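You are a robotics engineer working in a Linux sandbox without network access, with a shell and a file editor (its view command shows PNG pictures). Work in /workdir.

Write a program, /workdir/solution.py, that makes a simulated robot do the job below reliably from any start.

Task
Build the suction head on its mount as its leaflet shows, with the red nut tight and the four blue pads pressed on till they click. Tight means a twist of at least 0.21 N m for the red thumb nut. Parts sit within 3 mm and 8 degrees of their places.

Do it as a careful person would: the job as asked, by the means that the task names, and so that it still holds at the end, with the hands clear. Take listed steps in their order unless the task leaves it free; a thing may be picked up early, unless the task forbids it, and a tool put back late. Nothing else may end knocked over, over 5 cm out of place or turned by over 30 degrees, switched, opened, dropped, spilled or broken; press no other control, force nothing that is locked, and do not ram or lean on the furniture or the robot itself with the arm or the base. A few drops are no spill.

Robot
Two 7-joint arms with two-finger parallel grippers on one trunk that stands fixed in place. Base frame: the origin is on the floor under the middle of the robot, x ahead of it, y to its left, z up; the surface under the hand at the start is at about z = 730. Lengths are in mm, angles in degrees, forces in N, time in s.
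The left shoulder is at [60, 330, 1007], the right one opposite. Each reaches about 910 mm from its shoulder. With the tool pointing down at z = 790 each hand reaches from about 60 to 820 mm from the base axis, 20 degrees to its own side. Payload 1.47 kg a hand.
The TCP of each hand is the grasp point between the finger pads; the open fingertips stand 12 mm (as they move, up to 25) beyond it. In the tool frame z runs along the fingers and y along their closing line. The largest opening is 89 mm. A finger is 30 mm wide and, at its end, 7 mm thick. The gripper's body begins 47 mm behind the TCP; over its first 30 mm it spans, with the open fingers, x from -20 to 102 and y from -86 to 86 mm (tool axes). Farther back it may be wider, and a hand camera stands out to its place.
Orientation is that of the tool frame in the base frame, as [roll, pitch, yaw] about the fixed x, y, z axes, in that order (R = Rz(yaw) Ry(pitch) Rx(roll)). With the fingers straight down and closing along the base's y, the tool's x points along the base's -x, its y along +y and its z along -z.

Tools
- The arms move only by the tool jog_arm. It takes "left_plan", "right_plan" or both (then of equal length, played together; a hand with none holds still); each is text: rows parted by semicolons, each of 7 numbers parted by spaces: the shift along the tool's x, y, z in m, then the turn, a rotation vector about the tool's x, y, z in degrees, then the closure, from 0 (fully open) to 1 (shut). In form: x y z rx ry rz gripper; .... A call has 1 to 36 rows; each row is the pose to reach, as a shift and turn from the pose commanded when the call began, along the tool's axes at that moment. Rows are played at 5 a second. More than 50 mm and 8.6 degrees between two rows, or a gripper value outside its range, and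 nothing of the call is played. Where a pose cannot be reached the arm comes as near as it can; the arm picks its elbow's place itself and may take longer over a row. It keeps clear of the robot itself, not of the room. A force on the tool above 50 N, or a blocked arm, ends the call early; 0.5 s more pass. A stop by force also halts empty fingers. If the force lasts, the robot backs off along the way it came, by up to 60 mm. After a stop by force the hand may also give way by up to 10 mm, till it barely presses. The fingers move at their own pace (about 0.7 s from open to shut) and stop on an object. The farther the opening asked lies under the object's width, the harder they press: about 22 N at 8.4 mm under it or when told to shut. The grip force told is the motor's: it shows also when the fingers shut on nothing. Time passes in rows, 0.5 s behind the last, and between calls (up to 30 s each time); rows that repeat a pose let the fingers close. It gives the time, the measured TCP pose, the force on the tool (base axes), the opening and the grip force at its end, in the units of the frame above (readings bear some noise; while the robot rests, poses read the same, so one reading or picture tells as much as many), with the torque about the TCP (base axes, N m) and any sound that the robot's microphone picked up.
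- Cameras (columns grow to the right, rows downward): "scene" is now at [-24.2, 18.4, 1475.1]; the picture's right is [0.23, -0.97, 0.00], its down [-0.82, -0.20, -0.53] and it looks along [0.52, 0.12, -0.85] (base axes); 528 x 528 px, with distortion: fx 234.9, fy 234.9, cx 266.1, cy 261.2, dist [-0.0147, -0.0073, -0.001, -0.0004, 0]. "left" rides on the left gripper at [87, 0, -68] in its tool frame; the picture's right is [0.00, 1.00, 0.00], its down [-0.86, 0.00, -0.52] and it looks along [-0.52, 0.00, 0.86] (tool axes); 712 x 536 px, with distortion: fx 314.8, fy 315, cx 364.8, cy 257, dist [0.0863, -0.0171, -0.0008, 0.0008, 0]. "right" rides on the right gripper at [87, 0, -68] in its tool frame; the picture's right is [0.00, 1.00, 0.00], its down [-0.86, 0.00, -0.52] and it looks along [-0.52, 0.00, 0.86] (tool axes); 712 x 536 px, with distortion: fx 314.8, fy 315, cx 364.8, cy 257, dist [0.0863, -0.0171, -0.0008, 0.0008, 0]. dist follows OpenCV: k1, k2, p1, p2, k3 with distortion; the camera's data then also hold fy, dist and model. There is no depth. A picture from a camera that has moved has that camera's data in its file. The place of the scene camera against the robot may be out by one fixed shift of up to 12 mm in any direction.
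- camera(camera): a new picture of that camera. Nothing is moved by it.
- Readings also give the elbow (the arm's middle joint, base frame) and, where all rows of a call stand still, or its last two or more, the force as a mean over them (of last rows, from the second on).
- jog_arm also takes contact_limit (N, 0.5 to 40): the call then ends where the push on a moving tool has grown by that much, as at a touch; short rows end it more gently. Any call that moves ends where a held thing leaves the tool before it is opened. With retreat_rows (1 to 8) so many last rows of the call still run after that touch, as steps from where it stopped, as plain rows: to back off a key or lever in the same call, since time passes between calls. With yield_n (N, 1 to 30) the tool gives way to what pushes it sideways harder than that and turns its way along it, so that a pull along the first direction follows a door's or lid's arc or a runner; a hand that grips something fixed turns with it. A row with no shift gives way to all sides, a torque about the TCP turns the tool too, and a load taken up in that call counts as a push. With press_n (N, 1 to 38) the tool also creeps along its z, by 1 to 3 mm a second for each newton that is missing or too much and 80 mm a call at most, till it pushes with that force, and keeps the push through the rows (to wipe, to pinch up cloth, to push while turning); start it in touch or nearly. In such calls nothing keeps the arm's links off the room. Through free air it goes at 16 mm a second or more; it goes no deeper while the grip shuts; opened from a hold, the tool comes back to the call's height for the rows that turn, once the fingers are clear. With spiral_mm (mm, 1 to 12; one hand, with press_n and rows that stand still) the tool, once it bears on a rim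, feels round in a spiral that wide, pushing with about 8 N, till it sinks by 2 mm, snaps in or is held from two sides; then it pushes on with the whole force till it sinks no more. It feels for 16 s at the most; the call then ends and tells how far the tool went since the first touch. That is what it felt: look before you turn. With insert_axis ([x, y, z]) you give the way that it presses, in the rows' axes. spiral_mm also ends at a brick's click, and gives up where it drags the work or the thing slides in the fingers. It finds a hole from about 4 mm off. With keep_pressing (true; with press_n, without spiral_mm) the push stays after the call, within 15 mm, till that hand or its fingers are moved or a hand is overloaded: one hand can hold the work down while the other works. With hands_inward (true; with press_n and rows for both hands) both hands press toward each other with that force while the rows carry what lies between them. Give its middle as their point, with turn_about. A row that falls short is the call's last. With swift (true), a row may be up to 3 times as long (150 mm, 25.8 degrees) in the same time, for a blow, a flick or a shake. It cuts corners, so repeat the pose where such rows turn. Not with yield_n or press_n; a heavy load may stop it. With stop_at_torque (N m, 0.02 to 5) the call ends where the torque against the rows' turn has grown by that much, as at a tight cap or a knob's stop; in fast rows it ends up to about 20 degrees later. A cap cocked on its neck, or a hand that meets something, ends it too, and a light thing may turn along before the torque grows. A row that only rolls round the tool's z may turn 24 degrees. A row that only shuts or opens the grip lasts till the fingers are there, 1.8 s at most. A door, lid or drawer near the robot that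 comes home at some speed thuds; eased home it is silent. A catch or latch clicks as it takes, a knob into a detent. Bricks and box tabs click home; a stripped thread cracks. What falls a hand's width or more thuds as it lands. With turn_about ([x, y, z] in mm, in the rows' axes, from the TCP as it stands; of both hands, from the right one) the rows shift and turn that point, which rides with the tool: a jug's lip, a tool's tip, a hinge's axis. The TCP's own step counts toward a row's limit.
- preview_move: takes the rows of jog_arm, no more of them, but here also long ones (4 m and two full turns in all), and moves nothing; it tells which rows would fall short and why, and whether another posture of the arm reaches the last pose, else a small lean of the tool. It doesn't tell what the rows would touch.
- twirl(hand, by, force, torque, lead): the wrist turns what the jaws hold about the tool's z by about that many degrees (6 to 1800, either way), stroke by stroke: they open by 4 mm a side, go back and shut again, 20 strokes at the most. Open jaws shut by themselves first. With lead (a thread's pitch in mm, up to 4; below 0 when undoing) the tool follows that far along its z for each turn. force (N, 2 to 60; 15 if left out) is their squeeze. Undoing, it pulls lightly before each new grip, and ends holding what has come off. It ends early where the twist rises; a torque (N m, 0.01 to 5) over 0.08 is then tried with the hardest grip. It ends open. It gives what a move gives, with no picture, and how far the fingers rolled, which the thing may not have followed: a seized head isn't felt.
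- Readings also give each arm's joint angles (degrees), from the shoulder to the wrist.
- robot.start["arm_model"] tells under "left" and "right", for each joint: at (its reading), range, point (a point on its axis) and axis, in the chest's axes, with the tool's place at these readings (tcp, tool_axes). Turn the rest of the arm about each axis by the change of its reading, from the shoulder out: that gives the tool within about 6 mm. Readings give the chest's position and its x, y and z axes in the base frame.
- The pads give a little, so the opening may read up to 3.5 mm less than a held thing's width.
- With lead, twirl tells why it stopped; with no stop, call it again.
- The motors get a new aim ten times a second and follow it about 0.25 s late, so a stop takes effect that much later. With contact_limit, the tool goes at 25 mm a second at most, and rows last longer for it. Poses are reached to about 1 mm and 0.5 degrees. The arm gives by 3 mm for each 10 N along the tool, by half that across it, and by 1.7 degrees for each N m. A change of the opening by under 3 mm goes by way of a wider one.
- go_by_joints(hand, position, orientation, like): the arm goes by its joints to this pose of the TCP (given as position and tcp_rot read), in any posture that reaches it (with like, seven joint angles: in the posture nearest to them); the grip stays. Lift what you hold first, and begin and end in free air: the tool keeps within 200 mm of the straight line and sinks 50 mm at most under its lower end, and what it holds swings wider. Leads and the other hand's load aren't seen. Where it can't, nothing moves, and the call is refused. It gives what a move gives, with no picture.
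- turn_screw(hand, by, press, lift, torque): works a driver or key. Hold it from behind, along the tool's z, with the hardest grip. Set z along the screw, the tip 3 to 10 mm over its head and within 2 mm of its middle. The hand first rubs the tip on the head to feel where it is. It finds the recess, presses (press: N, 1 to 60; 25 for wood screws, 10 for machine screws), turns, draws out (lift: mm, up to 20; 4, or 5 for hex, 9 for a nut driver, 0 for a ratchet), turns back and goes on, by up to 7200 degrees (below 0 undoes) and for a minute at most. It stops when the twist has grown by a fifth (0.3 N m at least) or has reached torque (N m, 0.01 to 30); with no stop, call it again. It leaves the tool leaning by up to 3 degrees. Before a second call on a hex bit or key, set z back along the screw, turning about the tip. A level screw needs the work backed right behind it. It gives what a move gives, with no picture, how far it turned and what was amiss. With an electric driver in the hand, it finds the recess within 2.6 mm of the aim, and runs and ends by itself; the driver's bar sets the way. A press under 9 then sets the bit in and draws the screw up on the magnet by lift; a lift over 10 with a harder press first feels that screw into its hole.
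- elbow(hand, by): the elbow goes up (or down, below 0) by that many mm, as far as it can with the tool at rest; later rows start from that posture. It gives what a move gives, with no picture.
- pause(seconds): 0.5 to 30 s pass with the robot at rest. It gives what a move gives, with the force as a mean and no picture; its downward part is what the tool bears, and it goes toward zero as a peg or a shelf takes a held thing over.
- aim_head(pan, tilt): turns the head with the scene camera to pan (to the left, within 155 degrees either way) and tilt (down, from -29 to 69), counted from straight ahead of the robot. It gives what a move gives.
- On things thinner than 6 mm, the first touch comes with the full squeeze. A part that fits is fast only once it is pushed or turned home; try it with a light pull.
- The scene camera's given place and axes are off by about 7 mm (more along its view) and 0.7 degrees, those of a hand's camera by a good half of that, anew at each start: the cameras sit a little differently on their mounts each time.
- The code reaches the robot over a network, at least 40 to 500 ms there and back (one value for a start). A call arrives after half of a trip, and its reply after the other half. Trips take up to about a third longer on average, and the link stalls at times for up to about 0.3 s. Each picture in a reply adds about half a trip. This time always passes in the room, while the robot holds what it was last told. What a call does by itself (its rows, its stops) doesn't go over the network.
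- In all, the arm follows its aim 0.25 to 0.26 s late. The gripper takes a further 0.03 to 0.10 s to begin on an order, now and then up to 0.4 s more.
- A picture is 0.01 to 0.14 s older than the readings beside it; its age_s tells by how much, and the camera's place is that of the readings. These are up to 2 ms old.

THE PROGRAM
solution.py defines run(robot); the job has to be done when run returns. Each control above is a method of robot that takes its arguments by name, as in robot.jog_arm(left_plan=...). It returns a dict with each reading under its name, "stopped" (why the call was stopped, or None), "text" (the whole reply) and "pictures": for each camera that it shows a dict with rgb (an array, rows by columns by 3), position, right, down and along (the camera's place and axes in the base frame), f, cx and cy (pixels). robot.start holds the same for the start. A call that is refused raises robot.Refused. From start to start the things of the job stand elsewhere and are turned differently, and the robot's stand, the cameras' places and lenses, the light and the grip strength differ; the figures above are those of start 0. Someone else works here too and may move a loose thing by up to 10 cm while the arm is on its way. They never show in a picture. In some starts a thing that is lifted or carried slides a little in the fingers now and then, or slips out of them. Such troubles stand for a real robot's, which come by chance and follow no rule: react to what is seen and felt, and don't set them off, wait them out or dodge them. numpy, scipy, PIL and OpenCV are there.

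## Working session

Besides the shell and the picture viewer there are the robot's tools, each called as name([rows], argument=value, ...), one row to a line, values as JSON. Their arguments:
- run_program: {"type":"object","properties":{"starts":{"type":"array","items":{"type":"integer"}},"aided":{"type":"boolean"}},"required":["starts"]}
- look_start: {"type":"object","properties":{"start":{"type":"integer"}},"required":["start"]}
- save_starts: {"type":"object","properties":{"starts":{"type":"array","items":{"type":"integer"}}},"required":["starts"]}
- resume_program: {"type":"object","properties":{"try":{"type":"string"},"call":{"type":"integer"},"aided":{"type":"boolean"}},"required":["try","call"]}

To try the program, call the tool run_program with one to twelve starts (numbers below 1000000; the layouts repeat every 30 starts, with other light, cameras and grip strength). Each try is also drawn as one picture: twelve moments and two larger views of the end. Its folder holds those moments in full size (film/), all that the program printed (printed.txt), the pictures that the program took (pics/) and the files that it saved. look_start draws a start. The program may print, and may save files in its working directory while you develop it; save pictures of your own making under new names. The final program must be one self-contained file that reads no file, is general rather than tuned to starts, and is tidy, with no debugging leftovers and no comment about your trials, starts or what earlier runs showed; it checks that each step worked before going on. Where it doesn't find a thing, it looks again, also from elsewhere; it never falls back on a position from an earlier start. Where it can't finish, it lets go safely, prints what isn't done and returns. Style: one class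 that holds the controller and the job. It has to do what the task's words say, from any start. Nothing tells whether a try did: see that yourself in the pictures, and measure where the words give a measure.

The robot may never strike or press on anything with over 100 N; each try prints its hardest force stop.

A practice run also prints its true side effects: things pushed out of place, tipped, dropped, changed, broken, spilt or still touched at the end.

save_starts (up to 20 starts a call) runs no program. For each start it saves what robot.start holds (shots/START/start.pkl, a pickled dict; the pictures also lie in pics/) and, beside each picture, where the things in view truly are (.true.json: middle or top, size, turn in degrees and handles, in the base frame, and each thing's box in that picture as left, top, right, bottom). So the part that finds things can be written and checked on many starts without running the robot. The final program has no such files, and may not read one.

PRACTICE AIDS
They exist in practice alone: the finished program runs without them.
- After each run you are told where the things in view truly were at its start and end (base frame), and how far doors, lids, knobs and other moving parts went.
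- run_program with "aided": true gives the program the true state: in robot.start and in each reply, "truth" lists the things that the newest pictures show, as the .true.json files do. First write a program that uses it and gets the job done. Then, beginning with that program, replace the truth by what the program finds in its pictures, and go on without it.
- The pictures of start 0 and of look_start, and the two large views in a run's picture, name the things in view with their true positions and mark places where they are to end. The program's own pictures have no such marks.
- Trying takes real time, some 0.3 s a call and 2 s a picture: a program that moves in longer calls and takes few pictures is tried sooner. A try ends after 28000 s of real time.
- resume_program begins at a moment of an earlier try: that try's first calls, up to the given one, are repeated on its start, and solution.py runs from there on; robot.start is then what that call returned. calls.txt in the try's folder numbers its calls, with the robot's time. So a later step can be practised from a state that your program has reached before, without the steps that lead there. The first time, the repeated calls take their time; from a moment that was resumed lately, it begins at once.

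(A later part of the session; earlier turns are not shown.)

```bash
cd /workdir; cat dev/src/c_find.py
```

```text
    # ------------------------------------------------------------------ finding things

    @staticmethod
    def middle(part):
        return part.place + part.axes[:, 2] * PROFILES[part.kind][-1][1] / 2

    @staticmethod
    def lean(part):
        return np.degrees(np.arccos(np.clip(part.axes[2, 2], -1, 1)))

    @staticmethod
    def lowest(part):
        """Height of the part's lowest point."""
        rise = part.axes[2, 2]
        rings = [(0, 0), *PROFILES[part.kind], *POST * (part.kind == "coupling")]
        return part.place[2] + min(z * rise - r * np.sqrt(max(0.0, 1 - rise ** 2)) for r, z in rings)

    @staticmethod
    def floor(part):
        """What a loose part rests on: the table or the cross."""
        return SHELF if part.place[2] > TABLE + 70 else TABLE

    def laid(self, kind, view, pixel, floor, axes):
        """A part with these axes, resting on a floor where a pixel shows its middle."""
        part = Record(kind=kind, place=np.zeros(3), axes=axes)
        part.place[2] = floor - self.lowest(part)
        middle = self.middle(part)
        part.place = part.place + self.on_plane(view, pixel, middle[2]) - middle
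        return part

    def silhouette(self, view, part, rings):
        """The picture's pixels within some rings (radius, height) round a part's axis, as a mask from 0 to 1."""
        body = np.vstack([circle(radius, height) for radius, height in rings]) @ part.axes.T + part.place
        hull = cv2.convexHull(np.round(16 * self.project(view, body)).astype(np.int32))
        return cv2.fillConvexPoly(np.zeros(view.image.shape[:2], np.uint8), hull, 255, cv2.LINE_AA, 4) / 255

    def blobs(self, view, kind, known):
        """Middle pixel and floor of the patches that have a part's colour and about its size, but for the known parts."""
        if kind in TINTS:
            mask = np.uint8(self.tinted(kind, view.hsv))
        elif kind == "coupling":
            mask = cv2.morphologyEx(np.uint8(view.hsv[..., 2] < 0.5 * view.level), cv2.MORPH_CLOSE, np.ones((7, 7)))
        else:
            mask = np.uint8((view.hsv[..., 1] < 0.2) & (view.hsv[..., 2] > 1.3 * view.level))
        for part in known:
            mask[self.silhouette(view, part, np.add(PROFILES[kind], (1.5, 0))) > 0.5] = 0
        mask = cv2.morphologyEx(mask, cv2.MORPH_OPEN, np.ones((3, 3)))
        place, axes = self.eye(view)
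        floors = {TABLE: 560, SHELF: 70} if len(self.built) > ORDER.index("cross") else {TABLE: 560}
        for contour in cv2.findContours(mask, cv2.RETR_EXTERNAL, cv2.CHAIN_APPROX_SIMPLE)[0]:
            moments = cv2.moments(cv2.convexHull(contour))
            for floor, extent in floors.items() if moments["m00"] >= 80 else ():
                pixel = (moments["m10"] / moments["m00"], moments["m01"] / moments["m00"])
                spot = self.on_plane(view, pixel, floor + 15)
                radius = max(r for r, _ in PROFILES[kind]) * view.lens[0, 0] / ((spot - place) @ axes[:, 2])
                if (0.4 < moments["m00"] / (np.pi * radius ** 2) < 2.6 and self.before_leaflet(spot) > 0
                        and np.linalg.norm((spot - self.mount.place)[:2]) < extent):
                    yield pixel, floor

    def matches(self, view, kind):
        """Upright parts whose top face lines up with the edges in the view."""
        shape = self.shapes[kind]
        radius, height = PROFILES[kind][-1]
        top = shape[(shape[:, 12] > 0) | (shape[:, 2] == height)]
        if kind == "filter":
            top = top * np.r_[[21 / radius] * 2, np.ones(11)]
        above, rest = self.eye(view)[0][2] - TABLE, TABLE + 12 * (kind == "seal")
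        centre = self.on_plane(view, (view.lens[0, 2], 0.8 * view.lens[1, 2]), rest + height)
        colours, valid, places = self.from_above(view, centre, min(1.1 * above, 420))
        dx, dy = cv2.Sobel(colours, cv2.CV_32F, 0, 1) / 8, cv2.Sobel(colours, cv2.CV_32F, 1, 0) / 8
        xx, yy, xy = (cv2.transform(product, np.full((1, 3), 1 / 3)) for product in (dx * dx, dy * dy, dx * dy))
        field = [cv2.GaussianBlur(f * valid / (xx + yy + 12), (0, 0), 0.8) for f in (xx - yy, 2 * xy)]
        yaws = {"mount": range(0, 180, 10), "cross": range(0, 90, 5)}.get(kind, [0])
        scores = []
        for yaw in yaws:
            cells = tuple(np.round((top[:, :3] @ turn("z", yaw).T)[:, :2].T / 1.5).astype(int) + 48)
            angles = 2 * (np.arctan2(top[:, 4], top[:, 3]) + np.radians(yaw + 90))
            kernels = np.zeros((2, 97, 97), np.float32)
            np.add.at(kernels[0], cells, np.cos(angles) / len(top))
            np.add.at(kernels[1], cells, np.sin(angles) / len(top))
            scores.append(sum(cv2.filter2D(f, -1, k, borderType=cv2.BORDER_CONSTANT) for f, k in zip(field, kernels)))
        best = np.max(scores, axis=0)
        peaks = np.argwhere((best == cv2.dilate(best, np.ones((21, 21)))) & (best > 0.25) & (self.before_leaflet(places) > 0))
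        for i, j in sorted(peaks, key=lambda cell: -best[tuple(cell)])[:40 if kind in TINTS else 12]:
            yaw = yaws[int(np.argmax([score[i, j] for score in scores]))]
            yield Record(kind=kind, place=places[i, j] - UP * height, axes=turn("z", yaw))

    def looks_right(self, view, part):
        """Whether the top face of an upright part has its proper colour."""
        radius, height = PROFILES[part.kind][-1]
        face = np.vstack([circle(share * radius, height) for share in (0.7, 0.9)]) + part.place
        pixels = self.project(view, face[self.visible(view, face)]).astype(int)
        if len(pixels) < 24:
            return False
        hsv = view.hsv[pixels[:, 1], pixels[:, 0]]
        if part.kind in TINTS:
            return self.tinted(part.kind, hsv).mean() > 0.3
        _, saturation, value = np.median(hsv, axis=0)
        darkest, brightest = np.array(GREYS[part.kind]) * min(view.level, 0.52)
        return (darkest < value < brightest and saturation < (0.42 if value < 0.4 else 0.25)
                and self.tinted("sleeve", hsv).mean() < 0.15)

    def fit_upright(self, guess, view):
        """A standing part fitted to the view, on the nearest height that it can rest at."""
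        kind, fits = guess.kind, []
        sight = guess.place - self.eye(view)[0]
        for deeper in (0.0, 5.0, 10.0) if kind == "coupling" else (0.0,):
            part = Record(kind=kind, place=guess.place - sight * [1, 1, 0] * deeper / sight[2], axes=guess.axes)
            if kind in RESTS:
                self.fit([part], [view], [(12, 12, 20 if kind == "seal" else 8, 0.01, 0.01, 0.01)], (8, 6, 4, 3, 2))
                rest = min(self.floor(guess) + RESTS[kind], key=lambda height: abs(height - part.place[2]))
                part.place = part.place + sight * (rest - part.place[2]) / sight[2]
            self.fit([part], [view], [(6, 6, 0.1, 0.01, 0.01, 8 if kind in ("mount", "cross") else 0.01)])
            fits.append(part)
        return max(fits, key=lambda part: part.score)

    def polish(self, part, view):
        """The best of many fits that start near the pose of a part that does not stand."""
        dice, part = np.random.default_rng(0), Record(**vars(part))
        self.fit([part], [view], [(3, 3, 2, 4, 4, 8)], (6, 4, 3, 2, 2))
        for _ in range(24):
            if part.score > 0.92:
                break
            pixel = self.project(view, self.middle(part)[None] + dice.normal(0, 3, 3))[0]
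            swing = Rotation.from_rotvec(dice.normal(0, [9, 9, 14]), degrees=True).as_matrix()
            trial = self.laid(part.kind, view, pixel, self.floor(part), swing @ part.axes)
            self.fit([trial], [view], [(5, 5, 2, 6, 6, 15)])
            if trial.score > part.score and trial.shown > 0.7:
                part = trial
        # So free a fit flatters, and more so in a pose that the part cannot keep by itself.
        part.score -= 0.12 + min(0.1, abs(self.lean(part) - LYING.get(part.kind, 90)) / 250)
        return part

    def read_blob(self, view, kind, pixel, floor):
        """The pose that explains a patch best: standing, upside down, leaning or lying on its side."""
        poses = [self.fit_upright(self.laid(kind, view, pixel, floor, np.eye(3)), view)] if kind in TINTS else []
        if poses and poses[0].score > (0.6 if kind == "seal" else 0.92):
            return poses[0]
        if kind == "pad":
            poses.append(self.laid(kind, view, pixel, floor, turn("x", 180)))
            self.fit(poses[-1:], [view], [(5, 5, 0.1, 0.01, 0.01, 0.01)])
            poses[-1].score -= 0.06
        yaws = range(0, 0 if kind == "seal" else 360 if kind in LYING else 180, 30)
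        lying = [self.laid(kind, view, pixel, floor, turn("z", yaw) @ turn("y", LYING.get(kind, 90))) for yaw in yaws]
        for part in lying:
            self.fit([part], [view], [(5, 5, 2, 4, 4, 15)])
        rough = sorted(lying, key=lambda part: -part.score)[:2]
        if all(part.score < 0.7 for part in poses):
            rough += poses
        poses += [self.polish(part, view) for part in rough if part.score > 0.35]
        return max(poses or lying, key=lambda part: part.score)

    def turn_over(self, view, nut):
        """Turns the nut's pose end over end, and tells so, if that puts its collar and bore where the view shows them."""
        (_, collar), (_, top) = PROFILES["nut"]
        turned = Record(place=nut.place + nut.axes[:, 2] * (collar + top), axes=nut.axes @ turn("x", 180))
        masks = []
        for part in (nut, turned):
            near_end = top * ((self.eye(view)[0] - part.place) @ part.axes[:, 2] > 0)
            body = np.maximum(self.silhouette(view, part, PROFILES["nut"]), self.silhouette(view, part, [(8, 0), (8, collar)]))
            masks.append(body - self.silhouette(view, part, [(4, near_end)]))
        red, change = view.image @ [1, -0.5, -0.5], masks[1] - masks[0]
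        red = np.clip(red / np.average(red, weights=masks[0] + 1e-9), 0, 1)
        if np.sum(change * (red - 0.5)) <= 0.05 * np.abs(change).sum() + 1:
            return False
        nut.place, nut.axes = turned.place, turned.axes
        return True

    def search(self, view, kind):
        """The parts of a kind that a view may show, standing or not."""
        listed = [part for part in self.parts if part.kind == kind and self.visible(view, self.middle(part)[None])[0]]
        guesses = [*(part for part in listed if self.lean(part) < 5), *self.matches(view, kind)]
        seen = [self.fit_upright(guess, view) for guess in guesses if self.looks_right(view, guess)]
        seen += [self.polish(part, view) for part in listed if 5 < self.lean(part) < 175]
        if kind in TINTS or kind in ("filter", "coupling") and not any(part.score > 0.7 for part in seen):
            tried = []
            for sure in (0.92, 0.65):
                known = [part for part in seen if part.score > sure] + [part for part in self.built if part.kind == kind]
                blobs = [blob for blob in self.blobs(view, kind, known) if blob not in tried]
                seen += [self.read_blob(view, kind, *blob) for blob in blobs]
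                tried += blobs
        for part in seen if kind == "nut" else ():
            if part.score > 0.45 and self.turn_over(view, part):
                sight = part.place - self.eye(view)[0]
                part.place = part.place + sight * (self.floor(part) - self.lowest(part)) / sight[2]
        return seen

    def detect(self, views, kinds):
        """The parts of these kinds that the views show, best first; a fallen one may be marked as vague."""
        found = []
        for view in views:
            for kind in kinds:
                built = [self.project(view, self.middle(part)[None]) for part in self.built if part.kind == kind]
                least = 0.7 if kind in ("mount", "coupling", "cross", "pad") else 0.6
                for part in self.search(view, kind):
                    pixel, part.vague = self.project(view, self.middle(part)[None]), part.score <= least
                    if (part.score > least - 0.1 * (self.lean(part) > 5) and part.shown > 0.7
                            and all(np.linalg.norm(pixel - other) > 20 for other in built)):
                        found.append(part)
        found.sort(key=lambda part: part.vague - part.score * part.shown)
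        return [part for i, part in enumerate(found) if all(self.apart(part, other) > 22 for other in found[:i])]

    def apart(self, part, other):
        return np.linalg.norm((self.middle(part) - self.middle(other))[:2])

    def find_leaflet(self, views):
        """The foot of the leaflet behind the mount: a long straight step from dark to bright."""
        contrast, leaflet = 12.0, None
        for view in views:
            colours, valid, places = self.from_above(view, self.mount.place + [200, 0, 0], 150, 2.0)
            grey = np.where(valid, colours.min(axis=2), np.nan).astype(np.float32)
            for yaw in range(-16, 17, 2):
                spin = cv2.getRotationMatrix2D((75, 75), -yaw, 1)
                turned = cv2.warpAffine(grey, spin, (151, 151), flags=cv2.INTER_NEAREST, borderValue=np.nan)
                step = np.nan_to_num(turned[4:] - turned[:-4])
                strength = np.percentile(step[:, 15:-15], 45, axis=1)
                row = int(np.argmax(strength >= 0.8 * strength.max()))
                if strength.max() > contrast:
                    away, along, _ = turn("z", yaw).T
                    contrast, leaflet = strength.max(), Record(away=away, along=along, foot=places[75, 75] + away * 2.0 * (row - 72))
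        if leaflet:
            ticks, steps = np.arange(-450, 451, 5), []
            for view in views:
                rims = [leaflet.foot + ticks[:, None] * leaflet.along + side * leaflet.away for side in (-12, 8, 16)]
                before, *behind = (self.colours_at(view, rim).min(axis=1) for rim in rims)
                steps.append(np.maximum(*behind) - before)
            votes = np.nan_to_num(np.sign(np.fmax.reduce(steps) - 0.3 * contrast))
            votes = np.convolve(votes, np.ones(int(LEAFLET / 5) + 1), "same") - 99 * (np.abs(ticks) > 150)
            middles = ticks[votes >= votes.max() - 1]
            leaflet.ends = middles.min() - LEAFLET / 2, middles.max() + LEAFLET / 2
        return leaflet

    def before_leaflet(self, points):
        """Distance of points in front of the leaning leaflet, or beside it."""
        if self.leaflet is None:
            return np.full(np.shape(points)[:-1], 1000.0)
        beyond, along = ((points - self.leaflet.foot) @ axis for axis in (self.leaflet.away, self.leaflet.along))
        beside = np.maximum(self.leaflet.ends[0] - along, along - self.leaflet.ends[1])
        return np.maximum(0.31 * (points[..., 2] - TABLE) - 0.94 * beyond, np.minimum(beside, STATION - np.abs(along)))
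```

```bash
cd /workdir; cat dev/src/d_move.py
```

```text
    # ------------------------------------------------------------------ moving

    @staticmethod
    def bearing(hand, place):
        return heading(place - SHOULDERS[hand])

    def pose(self, hand):
        """The measured pose, with the yaw counted the way the wrist is wound."""
        place = np.array(self.state[hand + "_position"], float) + UP * self.cameras[hand].error[6]
        axes = Rotation.from_euler("xyz", self.state[hand + "_tcp_rot"], degrees=True).as_matrix()
        wound = self.bearing(hand, place) + self.state[hand + "_joint angles"][6] * (1 if hand == "left" else -1)
        return Record(hand=hand, place=place, axes=axes, yaw=wound + wrap(heading(axes[:, 1]) + 90 - wound),
                      tilt=np.degrees(np.arctan2(axes[2, 0], -axes[2, 2])))

    def goal(self, hand, place=None, yaw=None, tilt=None, height=None):
        """A pose to go to; what is not given stays as it was last aimed at."""
        last = self.aims[hand]
        place = np.array(last.place if place is None else place, float)
        place[2] = place[2] if height is None else height
        bearing = self.bearing(hand, place)
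        yaw = last.yaw if yaw is None else bearing + wrap(yaw - bearing)
        tilt = last.tilt if tilt is None else tilt
        return Record(hand=hand, place=place, yaw=yaw, tilt=tilt, axes=tool_axes(yaw, tilt))

    def move(self, *goals, step=None, opening=None, hold=1, limit=None):
        """Moves straight to the goals. With a force limit, tells whether a touch ended the move."""
        starts = [self.pose(goal.hand) for goal in goals]
        pace = step or (22.0 if self.held else 32.0)
        count = max(max(np.linalg.norm(goal.place - start.place) / pace,
                        np.hypot(goal.yaw - start.yaw, goal.tilt - start.tilt) / 5.6, 1) for goal, start in zip(goals, starts))
        shares = np.arange(1, np.ceil(count) + 1) / np.ceil(count)
        if step is None:
            shares = shares * shares * (3 - 2 * shares)
        rows = np.r_[shares, np.ones(hold)]
        arguments = {} if limit is None else {"contact_limit": limit}
        for goal, start in zip(goals, starts):
            self.openings[goal.hand] = self.openings[goal.hand] if opening is None else opening
            self.aims[goal.hand] = goal
            plan = []
            for share in rows[:36]:
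                axes = tool_axes(start.yaw + share * (goal.yaw - start.yaw), start.tilt + share * (goal.tilt - start.tilt))
                plan.append([*start.axes.T @ (goal.place - start.place) * share / 1000,
                             *Rotation.from_matrix(start.axes.T @ axes).as_rotvec(degrees=True),
                             np.clip(1 - self.openings[goal.hand] / 89, 0, 1)])
            arguments[goal.hand + "_plan"] = "; ".join(" ".join(f"{value:.5f}" for value in row) for row in plan)
        self.state = self.robot.jog_arm(**arguments)
        stopped = self.state["stopped"]
        self.clicked |= any(sound in line for line in self.state["text"].splitlines() if line.startswith("heard")
                            for sound in ("snap", "click"))
        gone = "left the tool" in (stopped or "")
        if self.held and (gone or self.state[self.held.hand + "_grip_width"] < self.held.width - 7):
            lost, self.held = self.held, None
            raise Setback(f"the {lost.kind} slipped out of the fingers")
        if gone or not stopped and len(shares) > 36:
            return self.move(*goals, step=step, hold=hold, limit=limit)
        if stopped and limit is None:
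            raise Setback(stopped)
        for goal in goals if not stopped else ():
            now = self.pose(goal.hand)
            if np.linalg.norm(now.place - goal.place) > 15 or np.hypot(now.yaw - goal.yaw, now.tilt - goal.tilt) > 4:
                self.blocked.append(goal)
                self.aims[goal.hand] = now
                raise Setback(f"the {goal.hand} arm fell short of its goal")
        return bool(stopped)

    def settle(self, goal, within=0.4, limit=6):
        """Comes down onto a pose in small steps, till the hand stands right over it."""
        for above in (3.0, 1.5, 0.0, 0.0, 0.0):
            if self.move(self.goal(goal.hand, goal.place + UP * above, goal.yaw, goal.tilt), step=5, limit=limit):
                return False
            if np.linalg.norm((self.pose(goal.hand).place - goal.place)[:2]) < within:
                break
        return True

    def ease(self, hand):
        """Gives way to what pushes on the hand, so that it does not jump when the fingers open."""
        for _ in range(3):
            force = np.array(self.state[hand + "_contact_force"])
            if np.linalg.norm(force) > 4:
                self.move(self.goal(hand, self.pose(hand).place + force * [0.15, 0.15, 0.3]))

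    def grip(self, hand, opening):
        """Sets the fingers where the hand stands, and gives the width that they come to."""
        self.move(self.goal(hand, self.pose(hand).place), opening=opening, hold=3)
        return self.state[hand + "_grip_width"]

    def rise(self, hand, height=TRAVEL, step=None):
        place = self.pose(hand).place
        if place[2] < height - 3:
            self.move(self.goal(hand, place, height=height), step=step, hold=0)

    def travel(self, goal, opening=None):
        """Goes to a pose in free air, once the other hand is out of the way."""
        other = HANDS[goal.hand == "left"]
        self.rise(goal.hand, min(TRAVEL, goal.place[2]))
        if np.linalg.norm(self.pose(other).place - self.parking(other).place) > 30:
            self.rise(other)
            self.move(self.parking(other), hold=0)
        start = self.pose(goal.hand)
        way = [self.goal(goal.hand, *(a + share * (b - a) for a, b in
                                      ((start.place, goal.place), (start.yaw, goal.yaw), (start.tilt, goal.tilt))))
               for share in np.linspace(0.1, 0.9, 9)]
        farthest = max(way, key=lambda pose: self.stretch(pose.hand, pose.place, pose.axes))
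        if self.stretch(goal.hand, farthest.place, farthest.axes) > 634:
            self.move(self.within_reach(goal.hand, farthest.place, farthest.yaw, farthest.tilt, 600), hold=0)
        self.move(goal, opening=opening, hold=2)

    def parking(self, hand):
        place = SHOULDERS[hand] * [0, 1.5, 1] + [400, 0, 0]
        return self.goal(hand, place, self.bearing(hand, place), 0)

    def look(self, hand):
        return self.make_view(hand, self.robot.camera(camera=hand)["pictures"][hand], self.state)

    # ------------------------------------------------------------------ planning poses

    @staticmethod
    def stretch(hand, place, axes):
        """Distance from the shoulder to the wrist at a pose; the arm is straight at about 640."""
        x, y, z = (SHOULDERS[hand] - place) @ axes
        return np.hypot(np.hypot(x, y) - 76, z + 247)

    def within_reach(self, hand, place, yaw, tilt, reach=620):
        """A goal, drawn toward the shoulder as far as the arm needs it."""
        goal = self.goal(hand, place, yaw, tilt)
        while self.stretch(hand, goal.place, goal.axes) > reach:
            goal = self.goal(hand, goal.place - 10 * turn("z", self.bearing(hand, goal.place))[:, 0], yaw, tilt)
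        return goal

    def is_blocked(self, goal):
        """Whether the arm has already failed to get to a pose like this."""
        return any(goal.hand == bad.hand and np.linalg.norm((goal.place - bad.place)[:2]) < 50
                   and np.hypot(goal.yaw - bad.yaw, 2 * (goal.tilt - bad.tilt)) < 25 for bad in self.blocked)

    def builders(self):
        """The hands that can work straight down at the seat of the present step."""
        place = np.r_[self.seated(len(self.built)).place[:2], TRAVEL]
        stretches = {hand: self.stretch(hand, place, tool_axes(0, 0)) for hand in HANDS}
        return [hand for hand in HANDS if stretches[hand] < max(615, min(*stretches.values(), 634) + 1)]

    def columns(self, parts):
        """The mount, the boards and these parts as upright columns: x, y, radius, top, underside."""
        rows = [(x, y, 4, z, 0) for x, y, z in self.boards]
        for part in [self.mount, *parts]:
            radius, height = max(r for r, _ in PROFILES[part.kind]), PROFILES[part.kind][-1][1]
            middle, base = self.middle(part), part.place[2]
            if abs(part.axes[2, 2]) < 0.9:
                rows.append((*middle[:2], np.hypot(radius, height / 2), middle[2] + radius, 0))
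                post = [part.place + part.axes[:, 2] * along for along in (40, 55, 70, 82) if part.kind == "coupling"]
                rows += [(x, y, 9, z + 8, 0) for x, y, z in post]
                continue
            underside = base * (base > TABLE + 60)
            rows.append((*middle[:2], radius, middle[2] + height / 2, underside))
            extras = {"mount": [(0, 0, 14, 20), (50, 0, 16, 7), (-50, 0, 16, 7)], "coupling": [(0, 0, 8, 86)],
                      "cross": [(*place[:2] * share, 14, top) for place in NIPPLES
                                for share, top in ((0.6, 12), (0.85, 12), (1.06, 22))]}
            rows += [(*(part.place + part.axes @ [x, y, 0])[:2], r, base + z, underside)
                     for x, y, r, z in extras.get(part.kind, ())]
        return np.array(rows)

    @staticmethod
    def gripper(width, opening):
        """Points on the fingers, what lies between them, the body, the camera and the wrist, in the tool frame."""
        tip, gap = fingertip(width), opening / 2
        fingers = [(x, y, tip - back) for x in (-15, 0, 15) for back, out in ((0, 7), (12, 14), (24, 15), (35, 17), (45, 24))
                   for y in (-gap - out, -gap, 0, gap, gap + out)]
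        knuckles = [(x, side * (gap + out), tip - back) for x in (-11, 11) for side in (-1, 1)
                    for back, out in ((50, 34), (57, 45), (64, 54), (80, 49))]
        body = [(x * half, y, z) for x in (-1, 0, 1) for y in np.linspace(-55, 55, 9)
                for half, z in ((24, -45), (27, -65), (31, -90), (34, -120), (36, -150))]
        boxes = [(x, y, z) for y in (-20, 0, 20) for x, z in
                 ((-42, -72), (-58, -72), (-58, -112), (55, -100), (71, -75), (86, -66), (100, -60), (114, -84))]
        return np.vstack([fingers, knuckles, body, boxes, circle(55, -160), circle(70, -200), circle(110, -250)])

    def clearance(self, points, columns, from_above=True):
        """The least distance of some points from the columns and the leaflet, also on their way down if asked."""
        near = np.linalg.norm(columns[:, :2] - points[0, :2], axis=1) < np.where(columns[:, 3] < TABLE + 10, 150, 400)
        x, y, radius, top, underside = columns[near].T
        gaps = np.maximum(np.hypot(points[:, :1] - x, points[:, 1:2] - y) - radius, points[:, 2:] - top)
        if not from_above:
            gaps = np.maximum(gaps, underside - points[:, 2:])
        return min(gaps.min(initial=99), self.before_leaflet(points).min() - 4)

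    def best_pose(self, goals, width, opening, others, reach=622, margin=2, entry=0.0):
        """Of these goals, the one that is easiest to reach and leaves most room, or None.

        The hand is to come straight down, and then to go along its fingers for the length of entry.
        """
        shape, columns, ranked = self.gripper(width, opening), self.columns(others), []
        for goal in goals:
            stretches = [self.stretch(goal.hand, np.r_[goal.place[:2], z], goal.axes) for z in (goal.place[2], TRAVEL)]
            wrist = abs(goal.yaw - self.bearing(goal.hand, goal.place))
            if max(stretches) > reach or min(stretches) < 170 or wrist > (135 if abs(goal.tilt) < 25 else 105):
                continue
            if self.is_blocked(goal):
                continue
            idle = np.linalg.norm(self.aims[goal.hand].place - self.parking(goal.hand).place) < 30
            strain = max(max(stretches) - 560, 8 * (max(stretches) - 605), 220 - min(stretches), 0) / 25
            slant = abs(goal.tilt) / 5 + 3 * (goal.tilt != 0) + 3 * (abs(goal.tilt) > 25)
            ranked.append(((wrist / 70) ** 2 + slant + strain + idle, goal))
        least, best = np.inf, None
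        for cost, goal in sorted(ranked, key=lambda pair: pair[0]):
            if cost - 12 >= least:
                break
            room = np.inf
            for back in np.unique(np.linspace(0, entry, 5)):
                if room > margin:
                    points = (shape - [0, 0, back]) @ goal.axes.T + goal.place
                    room = min(room, self.clearance(points, columns, back == entry))
            if room > margin and cost - min(room, 12) < least:
                least, best = cost - min(room, 12), goal
        return best

    def span(self, part):
        """The width by which a part is gripped: a coupling that does not stand is taken by its disc."""
        return 2 * PROFILES["coupling"][0][0] if part.kind == "coupling" and self.lean(part) > 20 else GRIPS[part.kind][0]

    def grasp(self, part, hand, yaw, tilt, ahead=0.0):
        """The pose from which a hand grips a part, or the spot that lies a little ahead of its middle."""
        _, height, past = GRIPS[part.kind]
        floor = min(part.place[2] + height - past, part.place[2] + 1.5 if part.kind != "coupling" else np.inf)
        awkward = self.lean(part) > 20 or abs(tilt) > 25
        if awkward:
            height, past = (21.0, 12.0) if part.kind == "pad" else (PROFILES[part.kind][-1][1] / 2, 8.0)
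            floor = self.floor(part) + 1.5
        axes, forward = tool_axes(yaw, tilt), turn("z", yaw)[:, 0]
        spot = part.place + part.axes[:, 2] * height
        corner = past * axes[:, 2] - 15 * np.sign(tilt) * axes[:, 0]      # the lowest corner of the fingertips
        lift = max(0, max(floor, TABLE + 1.5) - spot[2] - corner[2])
        if awkward:
            ahead -= np.clip(corner @ forward / 2, -lift, lift)
        return self.goal(hand, spot + ahead * forward - (fingertip(self.span(part)) - past) * axes[:, 2] + UP * lift, yaw, tilt)

    def hold(self, part, pose, width):
        """How a part sits in a hand that grips it from a pose, once the fingers have centred and squared it."""
        axes, middle = pose.axes.T @ part.axes, (self.middle(part) - pose.place) @ pose.axes
        length, axis = PROFILES[part.kind][-1][1], axes[:, 2]
        by_ends = abs(axis[1]) > 0.4 and abs(width - length) < abs(width - self.span(part))
        axes = Rotation.align_vectors([axis * ([0, 1, 0] if by_ends else [1, 0, 1]) + 1e-6], [axis])[0].as_matrix() @ axes
        return Record(kind=part.kind, hand=pose.hand, width=width, pose=pose, axes=axes,
                      offset=middle * [1, 0, 1] - axes[:, 2] * length / 2)

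    @staticmethod
    def upright_tilt(held):
        """The tilt of the tool at which a held part stands upright."""
        x, _, z = held.axes[:, 2]
        return wrap(np.degrees(np.arctan2(x, -z)) - 15, 180 if held.kind in REVERSIBLE else 360) + 15

    def plan_seat(self, held):
        """The pose in which a hand holds its part upright on the present seat, or None."""
        target, tilt = self.seated(len(self.built), held.hand), self.upright_tilt(held)
        if abs(tilt) > (6 if held.kind == "seal" else 27):
            return None
        target.place[2] += THREAD * (held.kind == "nut")
        tilt *= abs(tilt) > 1.5
        first = heading(target.axes[:, 0]) - heading(tool_axes(0, tilt) @ held.axes[:, 0])
        yaws = first + np.arange(0, 360, 90 if held.kind in KEYED else 15)
        goals = [self.goal(held.hand, target.place - tool_axes(yaw, tilt) @ held.offset, yaw, tilt) for yaw in yaws]
        others = self.parts + [part for part in self.built if part.kind in ("nut", "pad")]
        return self.best_pose(goals, held.width, held.width + 15, others, reach=634 if held is self.held else 612 if tilt else 628)

    def plan_grasp(self, part, others, direct, margin=2):
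        """A grasp that lets the part go straight onto the mount, or else one to set it down anew."""
        lean, width = self.lean(part), self.span(part)

        def held(hand, yaw, tilt):
            return self.hold(part, self.grasp(part, hand, yaw, tilt), width)

        if lean <= 20:
            square = part.kind == "cross" or hasattr(part, "skew")
            yaws = heading(part.axes[:, 0]) + 45 * (part.kind == "cross") + np.arange(0, 360, 90 if square else 10)
            tilts = (0, 8, 16, 22, -8, -16) + (-30, 34, 46, 58) * (part.kind in ("nut", "pad"))
            ways = [(hand, tilt) for hand in HANDS for tilt in tilts
                    if not direct or (tilt == 0 or part.kind != "coupling") and self.plan_seat(held(hand, yaws[0], tilt))]
            choices = [[(hand, yaw, tilt) for hand, tilt in ways for yaw in yaws]]
        elif direct:
            return None
        else:
            # Best are the grasps from which the wrist can bring the part nearest to upright.
            skews = [0] if margin > 0 else [0, -20, 20] if part.kind == "coupling" else range(0, 180, 20)
            yaws = range(0, 360, 15) if lean > 150 else np.add.outer(skews, [0, 180]).ravel() + heading(part.axes[:, 2])
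            ways = [(hand, yaw, tilt) for hand in HANDS for yaw in yaws for tilt in (-30, -15, 0, 15, 30, 45, 58)]
            needed = np.array([self.upright_tilt(held(*way)) for way in ways])
            left = np.abs(needed - np.clip(needed, *TILTS))
            choices = [[way for way, rest in zip(ways, left) if rest < most] for most in (max(20, lean - 80), max(40, lean - 55), 180)]
        for ways in choices:
            goals = [self.grasp(part, *way, ahead) for way in ways for ahead in ((0,) if margin > 0 else (0, -7, 7))]
            goal = self.best_pose(goals, width, width + 18, others, margin=margin, entry=ENTRY * (self.lowest(part) < TABLE + 5))
            if goal:
                return goal
        return None
```

```bash
cd /workdir; cat dev/src/e_job.py
```

```text
    # ------------------------------------------------------------------ taking stock

    def wanted(self):
        """The kinds of the parts still to be built in, one entry a part."""
        return ORDER[len(self.built):]

    def missing(self, kind):
        """Whether fewer loose parts of a kind are known than are still needed."""
        return sum(part.kind == kind for part in self.parts) < self.wanted().count(kind)

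    def others(self, part):
        """The parts that stand round a part."""
        return [other for other in self.parts + self.built if self.apart(other, part) > 10]

    def loose_parts(self, views):
        """The parts still to be built in that the views show lying about."""
        seat = self.seated(len(self.built))
        return [part for part in self.detect(views, sorted(set(self.wanted())))
                if (35 < self.apart(part, self.mount) < 520 if self.floor(part) == TABLE else self.apart(part, seat) > 8)
                and not any(self.apart(part, decoy) < 20 and self.lean(part) > 5 for decoy in self.decoys)]

    def survey(self, sideways=0.0):
        """Looks over the bench with both hands, and lists the loose parts and the boards."""
        for hand in HANDS:
            self.rise(hand, TRAVEL + 40)
        self.overview = []
        for ahead, tilt in ((320, 17), (460, 17), (600, 24)):
            self.move(*[self.goal(hand, [ahead + sideways / 2, (175 + sideways) * side, TABLE + 280], sideways / 3 * side, tilt)
                        for hand, side in zip(HANDS, (1, -1))], opening=89, hold=2)
            self.overview += [self.look(hand) for hand in HANDS]
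        if self.mount is None:
            self.leaflet = self.area = None
            self.mount = next(iter(self.detect(self.overview, ["mount"])), None)
            if self.mount is None:
                return
        self.leaflet = self.leaflet or self.find_leaflet(self.overview)
        self.parts, surplus = [], []
        for part in self.loose_parts(self.overview):
            (self.parts if self.missing(part.kind) and (sideways or not part.vague) else surplus).append(part)
        if not any(map(self.missing, self.wanted())) and all(self.lean(part) < 5 for part in self.parts):
            self.decoys += surplus
        wood = []
        for view in self.overview:
            colours, valid, places = self.from_above(view, self.mount.place + UP * 8, 400, 4.0)
            mask = self.tinted("wood", cv2.cvtColor(colours / 255, cv2.COLOR_RGB2HSV)) & valid & (self.before_leaflet(places) > 10)
            wood.append(cv2.morphologyEx(mask.astype(np.uint8), cv2.MORPH_OPEN, np.ones((5, 5))))
        self.boards = places[::2, ::2][np.any(wood, axis=0)[::2, ::2]]

    def take_stock(self):
        """Surveys, from other places if need be, till the mount, the leaflet and all parts are found."""
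        for sideways in (0.0, 70.0, -45.0):
            self.survey(sideways)
            if self.leaflet is not None and len(self.parts) == len(self.wanted()):
                break
        if self.mount is None:
            raise Setback("the mount was not found")
        if self.area is None:
            self.area = cv2.convexHull(np.array([part.place[:2] for part in [self.mount, *self.parts]], np.float32))

    def calibrate(self, hand):
        """Finds how the camera truly sits on the hand, from views all round the mount."""
        views = [view for view in self.overview if view.hand == hand]
        bearing = self.bearing(hand, self.mount.place)
        for wrist, tilt in ((-115, 0), (-55, 32), (0, -8), (55, 32), (115, 0)):
            axes = tool_axes(bearing + wrist, tilt)
            sight = axes @ [-0.42, 0, 0.91]
            lens = axes @ self.cameras[hand].place
            place = self.mount.place - lens + sight * (TRAVEL - 15 + lens[2] - TABLE) / sight[2]
            goal = self.within_reach(hand, place, bearing + wrist, tilt)
            if not self.is_blocked(goal):
                self.travel(goal)
                views.append(self.look(hand))
        mount = Record(kind="mount", place=self.mount.place.copy(), axes=self.mount.axes)
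        parts = [mount] + [part for part in self.parts if part.axes[2, 2] > 0.99]
        spreads = [(8, 8, 5 if part.kind in RESTS else 0.15, 0.01, 0.01, 0.01 if part.kind in TINTS else 4) for part in parts]
        self.fit(parts, views, spreads, (14, 12, 10, 8, 6, 4, 3, 2, 2), calibrate=hand)
        if mount.score < 0.6 or np.median([part.score for part in parts if part.shown]) < 0.65:
            self.cameras[hand].error, self.mount = np.zeros(7), next(iter(self.mounts.values()), None)
            raise Setback(f"the {hand} camera could not be calibrated")
        self.mount = self.mounts[hand] = mount

    def prepare(self):
        """Takes stock, and calibrates both cameras while the mount is still bare."""
        self.take_stock()
        for hand in sorted(HANDS, key=lambda hand: -np.linalg.norm(SHOULDERS[hand] - self.mount.place)):
            if hand not in self.mounts:
                self.calibrate(hand)

    def confirm(self, part, hand, yaw):
        """Takes a close look at a part; tells whether it and its neighbours are still as they were listed."""
        if self.apart(part, self.mount) < SHADOW and "cross" not in self.wanted():
            bearing = self.bearing(hand, part.place)
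            yaw = bearing + np.clip(wrap(heading(part.place - self.mount.place) - bearing), -120, 120)
        self.travel(self.within_reach(hand, np.r_[self.middle(part)[:2], TRAVEL], yaw, 0), opening=self.span(part) + 18)
        found = [new for new in self.loose_parts([self.look(hand)]) if not new.vague or self.lean(part) > 5]
        unseen, strays, unchanged = list(self.parts), [], False
        for new in found:
            old = next((old for old in unseen if old.kind == new.kind and self.apart(old, new) < 15), None)
            if old is None:
                strays.append(new)
                continue
            unseen = [other for other in unseen if other is not old]
            if old is part:
                unchanged = self.apart(old, new) < 12 and abs(old.axes[2, 2] - new.axes[2, 2]) < 0.3
                old.place, old.axes = new.place, old.axes if hasattr(part, "skew") and unchanged else new.axes
        gone = [part] if any(old is part for old in unseen) else []
        for new in (new for new in strays if new.score > 0.75):
            alike = [old for old in unseen if old.kind == new.kind and self.apart(old, new) < 130]
            if self.missing(new.kind):
                self.parts.append(new)
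            elif alike:
                gone.append(min(alike, key=lambda old: (old is not part, self.apart(old, new))))
                self.parts.append(new)
                unchanged = False
        self.parts = [old for old in self.parts if not any(old is other for other in gone)]
        return unchanged

    # ------------------------------------------------------------------ handling parts

    def pick(self, part, goal):
        """Grips a part and lifts it; tells whether it is held."""
        hand, width, now = goal.hand, self.span(part), self.pose(goal.hand)
        back = -goal.axes[:, 2] if self.lowest(part) < TABLE + 5 else UP      # off a peg it has to go straight up
        entry = self.goal(hand, goal.place + ENTRY * back, goal.yaw, goal.tilt)
        if np.hypot(now.yaw - goal.yaw, now.tilt - goal.tilt) > 5 or np.linalg.norm((now.place - entry.place)[:2]) > 8:
            self.travel(self.goal(hand, entry.place, goal.yaw, goal.tilt, height=max(TRAVEL, entry.place[2])), width + 18)
        self.retreat = None if self.move(entry, step=5, opening=width + 18, hold=0, limit=6) else entry
        if not self.retreat or not self.settle(goal, within=0.8) or self.move(goal, step=4, limit=6):
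            self.blocked.append(goal)
            raise Setback(f"the fingers met something on the way to the {part.kind}")
        reading = self.grip(hand, 0)
        if part.kind == "coupling" and self.lean(part) <= 20 and width - 3 < reading < 1.5 * width + 1:
            # Fingers that rest on the square's corners stand wider than on its flats.
            skew = np.degrees(np.arcsin(min(reading / width / np.sqrt(2), 1))) - 45 if reading > width + 0.7 else 0
            before = getattr(part, "skew", 90.0)
            part.skew = np.copysign(skew, before if skew < abs(before) else -before)
            part.axes = turn("z", goal.yaw + part.skew)
            if skew:
                self.grip(hand, width + 18)
                self.back_out()
                return False
        if abs(reading - width) > (3 if self.lean(part) <= 20 else 0.62 * width):
            raise Setback(f"the fingers did not close on the {part.kind}")
        self.held = self.hold(part, self.pose(hand), reading)
        self.parts = [other for other in self.parts if other is not part]
        self.back_out()
        return True

    def back_out(self):
        """Takes the hand back along its fingers, to where it can rise freely."""
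        entry, self.retreat = self.retreat, None
        if entry:
            self.move(entry, step=10, hold=0)

    def carried(self):
        """The held part, where it now is."""
        now = self.pose(self.held.hand)
        return Record(kind=self.held.kind, place=now.place + now.axes @ self.held.offset, axes=now.axes @ self.held.axes)

    def check_hold(self):
        """Measures how the part sits in the fingers, and gives the picture."""
        view, now, fits = self.look(self.held.hand), self.pose(self.held.hand), []
        for ahead, down, pivot in ((0, 0, 0), (0, 6, 0), (6, 0, 0), (-6, 0, 0), (0, 0, 14), (0, 0, -14), (0, 12, 0)):
            part, swing = self.carried(), Rotation.from_rotvec(now.axes[:, 1] * np.radians(pivot)).as_matrix()
            pinch = now.place + now.axes[:, 2] * (fingertip(self.held.width) - GRIPS[part.kind][2])
            part.place, part.axes = pinch + swing @ (part.place - pinch) + now.axes @ [ahead, 0, down], swing @ part.axes
            self.fit([part], [view], [(3, 1, 3, 0.3, 2, 2 if part.kind == "cross" else 0.01)], (16, 12, 8, 6, 4, 3, 2, 2), now.axes)
            fits.append(part)
            if part.score > 0.75:
                break
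        part = max(fits, key=lambda part: part.score + 0.08 * (part is fits[0]))
        if part.score > 0.5:
            if part.kind == "nut":
                self.turn_over(view, part)
            self.held.offset, self.held.axes = (part.place - now.place) @ now.axes, now.axes.T @ part.axes
        return view

    def release(self):
        """Lets go of the held part and lifts the hand clear of it."""
        self.ease(self.held.hand)
        held, self.held = self.held, None
        self.grip(held.hand, held.width + 15)
        self.rise(held.hand, self.pose(held.hand).place[2] + 25, step=10)

    def free_spots(self, near):
        """Bare places on the bench from which a part can be built in later, nearest first."""
        room = 0
        for view in self.overview:
            colours, valid, places = self.from_above(view, self.mount.place, 400, 2.5)
            bare = valid & (cv2.Canny(cv2.medianBlur(colours.astype(np.uint8), 5), 60, 90) == 0)
            room = np.maximum(room, 2.5 * cv2.distanceTransform(bare.astype(np.uint8), cv2.DIST_L2, 5))
        radius = 68 if self.held.kind == "cross" else max(r for r, _ in PROFILES[self.held.kind])
        spots = places[::6, ::6][room[::6, ::6] > radius + 10] * [1, 1, 0] + UP * TABLE
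        columns = self.columns(self.parts)
        gaps = (np.linalg.norm(spots[:, None, :2] - columns[:, :2], axis=2) - columns[:, 2]).min(axis=1) - radius
        ranked, builders = [], self.builders()
        for spot, gap in zip(spots, gaps):
            inside = cv2.pointPolygonTest(self.area, tuple(spot[:2]), True)
            distance = np.linalg.norm((spot - self.mount.place)[:2])
            stretch = min(self.stretch(hand, spot + UP * (TRAVEL - TABLE), tool_axes(0, 0)) for hand in builders)
            if gap > 12 and inside > -15 and distance > 135 and stretch < 605:
                shortfalls = [45 - gap, 130 - self.before_leaflet(spot), 170 - distance, stretch - 520, 20 - inside]
                cramped = np.maximum(shortfalls, 0) @ [5, 4, 2, 2, 2]
                ranked.append((np.linalg.norm((spot - near)[:2]) + cramped, spot))
        return [spot for _, spot in sorted(ranked, key=lambda pair: pair[0])]

    def set_down(self):
        """Puts the held part on a bare place, as near to upright as the wrist allows."""
        held, hand = self.held, self.held.hand
        self.rise(hand)
        self.check_hold()
        tilt = np.clip(self.upright_tilt(held), *TILTS)
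        for spot in self.free_spots(self.pose(hand).place)[:60]:
            goals = []
            for yaw in range(0, 360, 15):
                axes = tool_axes(yaw, tilt)
                part = Record(kind=held.kind, place=axes @ held.offset, axes=axes @ held.axes)
                goals.append(self.goal(hand, spot - np.r_[self.middle(part)[:2], self.lowest(part)], yaw, tilt))
            goal = self.best_pose(goals, held.width, held.width + 15, self.parts + self.built)
            if goal:
                break
        else:
            goal = self.goal(hand, held.pose.place, held.pose.yaw, held.pose.tilt)
        self.travel(self.goal(hand, goal.place, goal.yaw, goal.tilt, height=max(TRAVEL, goal.place[2] + 105)))
        self.move(self.goal(hand, height=goal.place[2] + 35), hold=0)
        self.move(self.goal(hand, height=goal.place[2] + 5), step=5, limit=5)
        self.move(self.goal(hand, height=goal.place[2] - 4), step=2, limit=3)
        part = self.carried()
        if self.lean(part) < 30 or self.lean(part) > 150 and part.kind in REVERSIBLE:
            part.place, part.axes = np.r_[self.middle(part)[:2], TABLE], turn("z", heading(part.axes[:, 0]))
        self.parts.append(part)
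        self.release()
        return part

    def fetch(self, part, aside=False, seen_by=None):
        """Picks up this part, or its like, ready to be built in; or only moves it aside.

        A part that cannot go straight onto the mount from where it lies is first set down anew.
        """
        kind, doubted = part.kind, None
        for _ in range(24):
            if not any(part is other for other in self.parts):
                if aside:
                    return
                part, seen_by = self.choose(kind), None
            direct = None if aside else self.plan_grasp(part, self.others(part), True)
            goal = direct or self.plan_grasp(part, self.others(part), False)
            if goal is None and not aside and self.clear_round(part):
                continue
            goal = goal or self.plan_grasp(part, self.others(part), False, margin=-5)
            if goal is None:
                raise Setback(f"the {kind} cannot be gripped where it is")
            if goal.hand != seen_by and self.apart(part, self.mount) > 10:
                # A part that the close look misses is still taken if a new survey shows it at the same place.
                shown_again = doubted is not None and doubted is not part and self.apart(part, doubted) < 6
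                seen_by = goal.hand if shown_again or self.confirm(part, goal.hand, goal.yaw) else None
                doubted = None if seen_by else part
            elif self.pick(part, goal):
                if direct:
                    return
                part, seen_by = self.set_down(), None
                if aside:
                    return
        raise Setback(f"the {kind} could not be picked up")

    def choose(self, kind):
        """The loose part of a kind that is best taken next."""
        if self.missing(kind):
            self.take_stock()
        alike = sorted((part for part in self.parts if part.kind == kind), key=lambda part: self.apart(part, self.mount))
        if not alike:
            raise Setback(f"no {kind} was found")
        near = [part for part in alike if self.apart(part, self.mount) < SHADOW]
        return next((part for parts, direct in ((near, False), (alike, True), (alike, False)) for part in parts
                     if self.plan_grasp(part, self.others(part), direct)), alike[0])

    def clear_round(self, part):
        """Moves aside a neighbour that keeps the fingers from a part; tells whether there was one."""
        if self.plan_grasp(part, self.built, False):
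            for other in sorted(self.parts, key=lambda other: self.apart(other, part)):
                if other is not part and self.apart(other, part) < 130 and self.plan_grasp(other, self.others(other), False):
                    self.fetch(other, aside=True)
                    return True
        return False

    def make_way(self):
        """Moves aside the parts that the growing stack would put out of the fingers' reach."""
        step, cross = len(self.built), ORDER.index("cross")
        for part in list(self.parts):
            if step <= cross and part.kind != ORDER[step] and self.apart(part, self.mount) < 170:
                own = len(ORDER) - 1 - ORDER[::-1].index(part.kind)
                stack = [self.seated(coming) for coming in range(own if step == cross else min(own, cross))]
                staying = [other for other in self.parts if other is not part and other.kind in ORDER[own:]]
                now, later = self.plan_grasp(part, self.others(part), False), self.plan_grasp(part, stack + staying, False, margin=4)
                if now and (later is None or abs(later.tilt) > max(abs(now.tilt), 8)):
                    self.fetch(part, aside=True)
```

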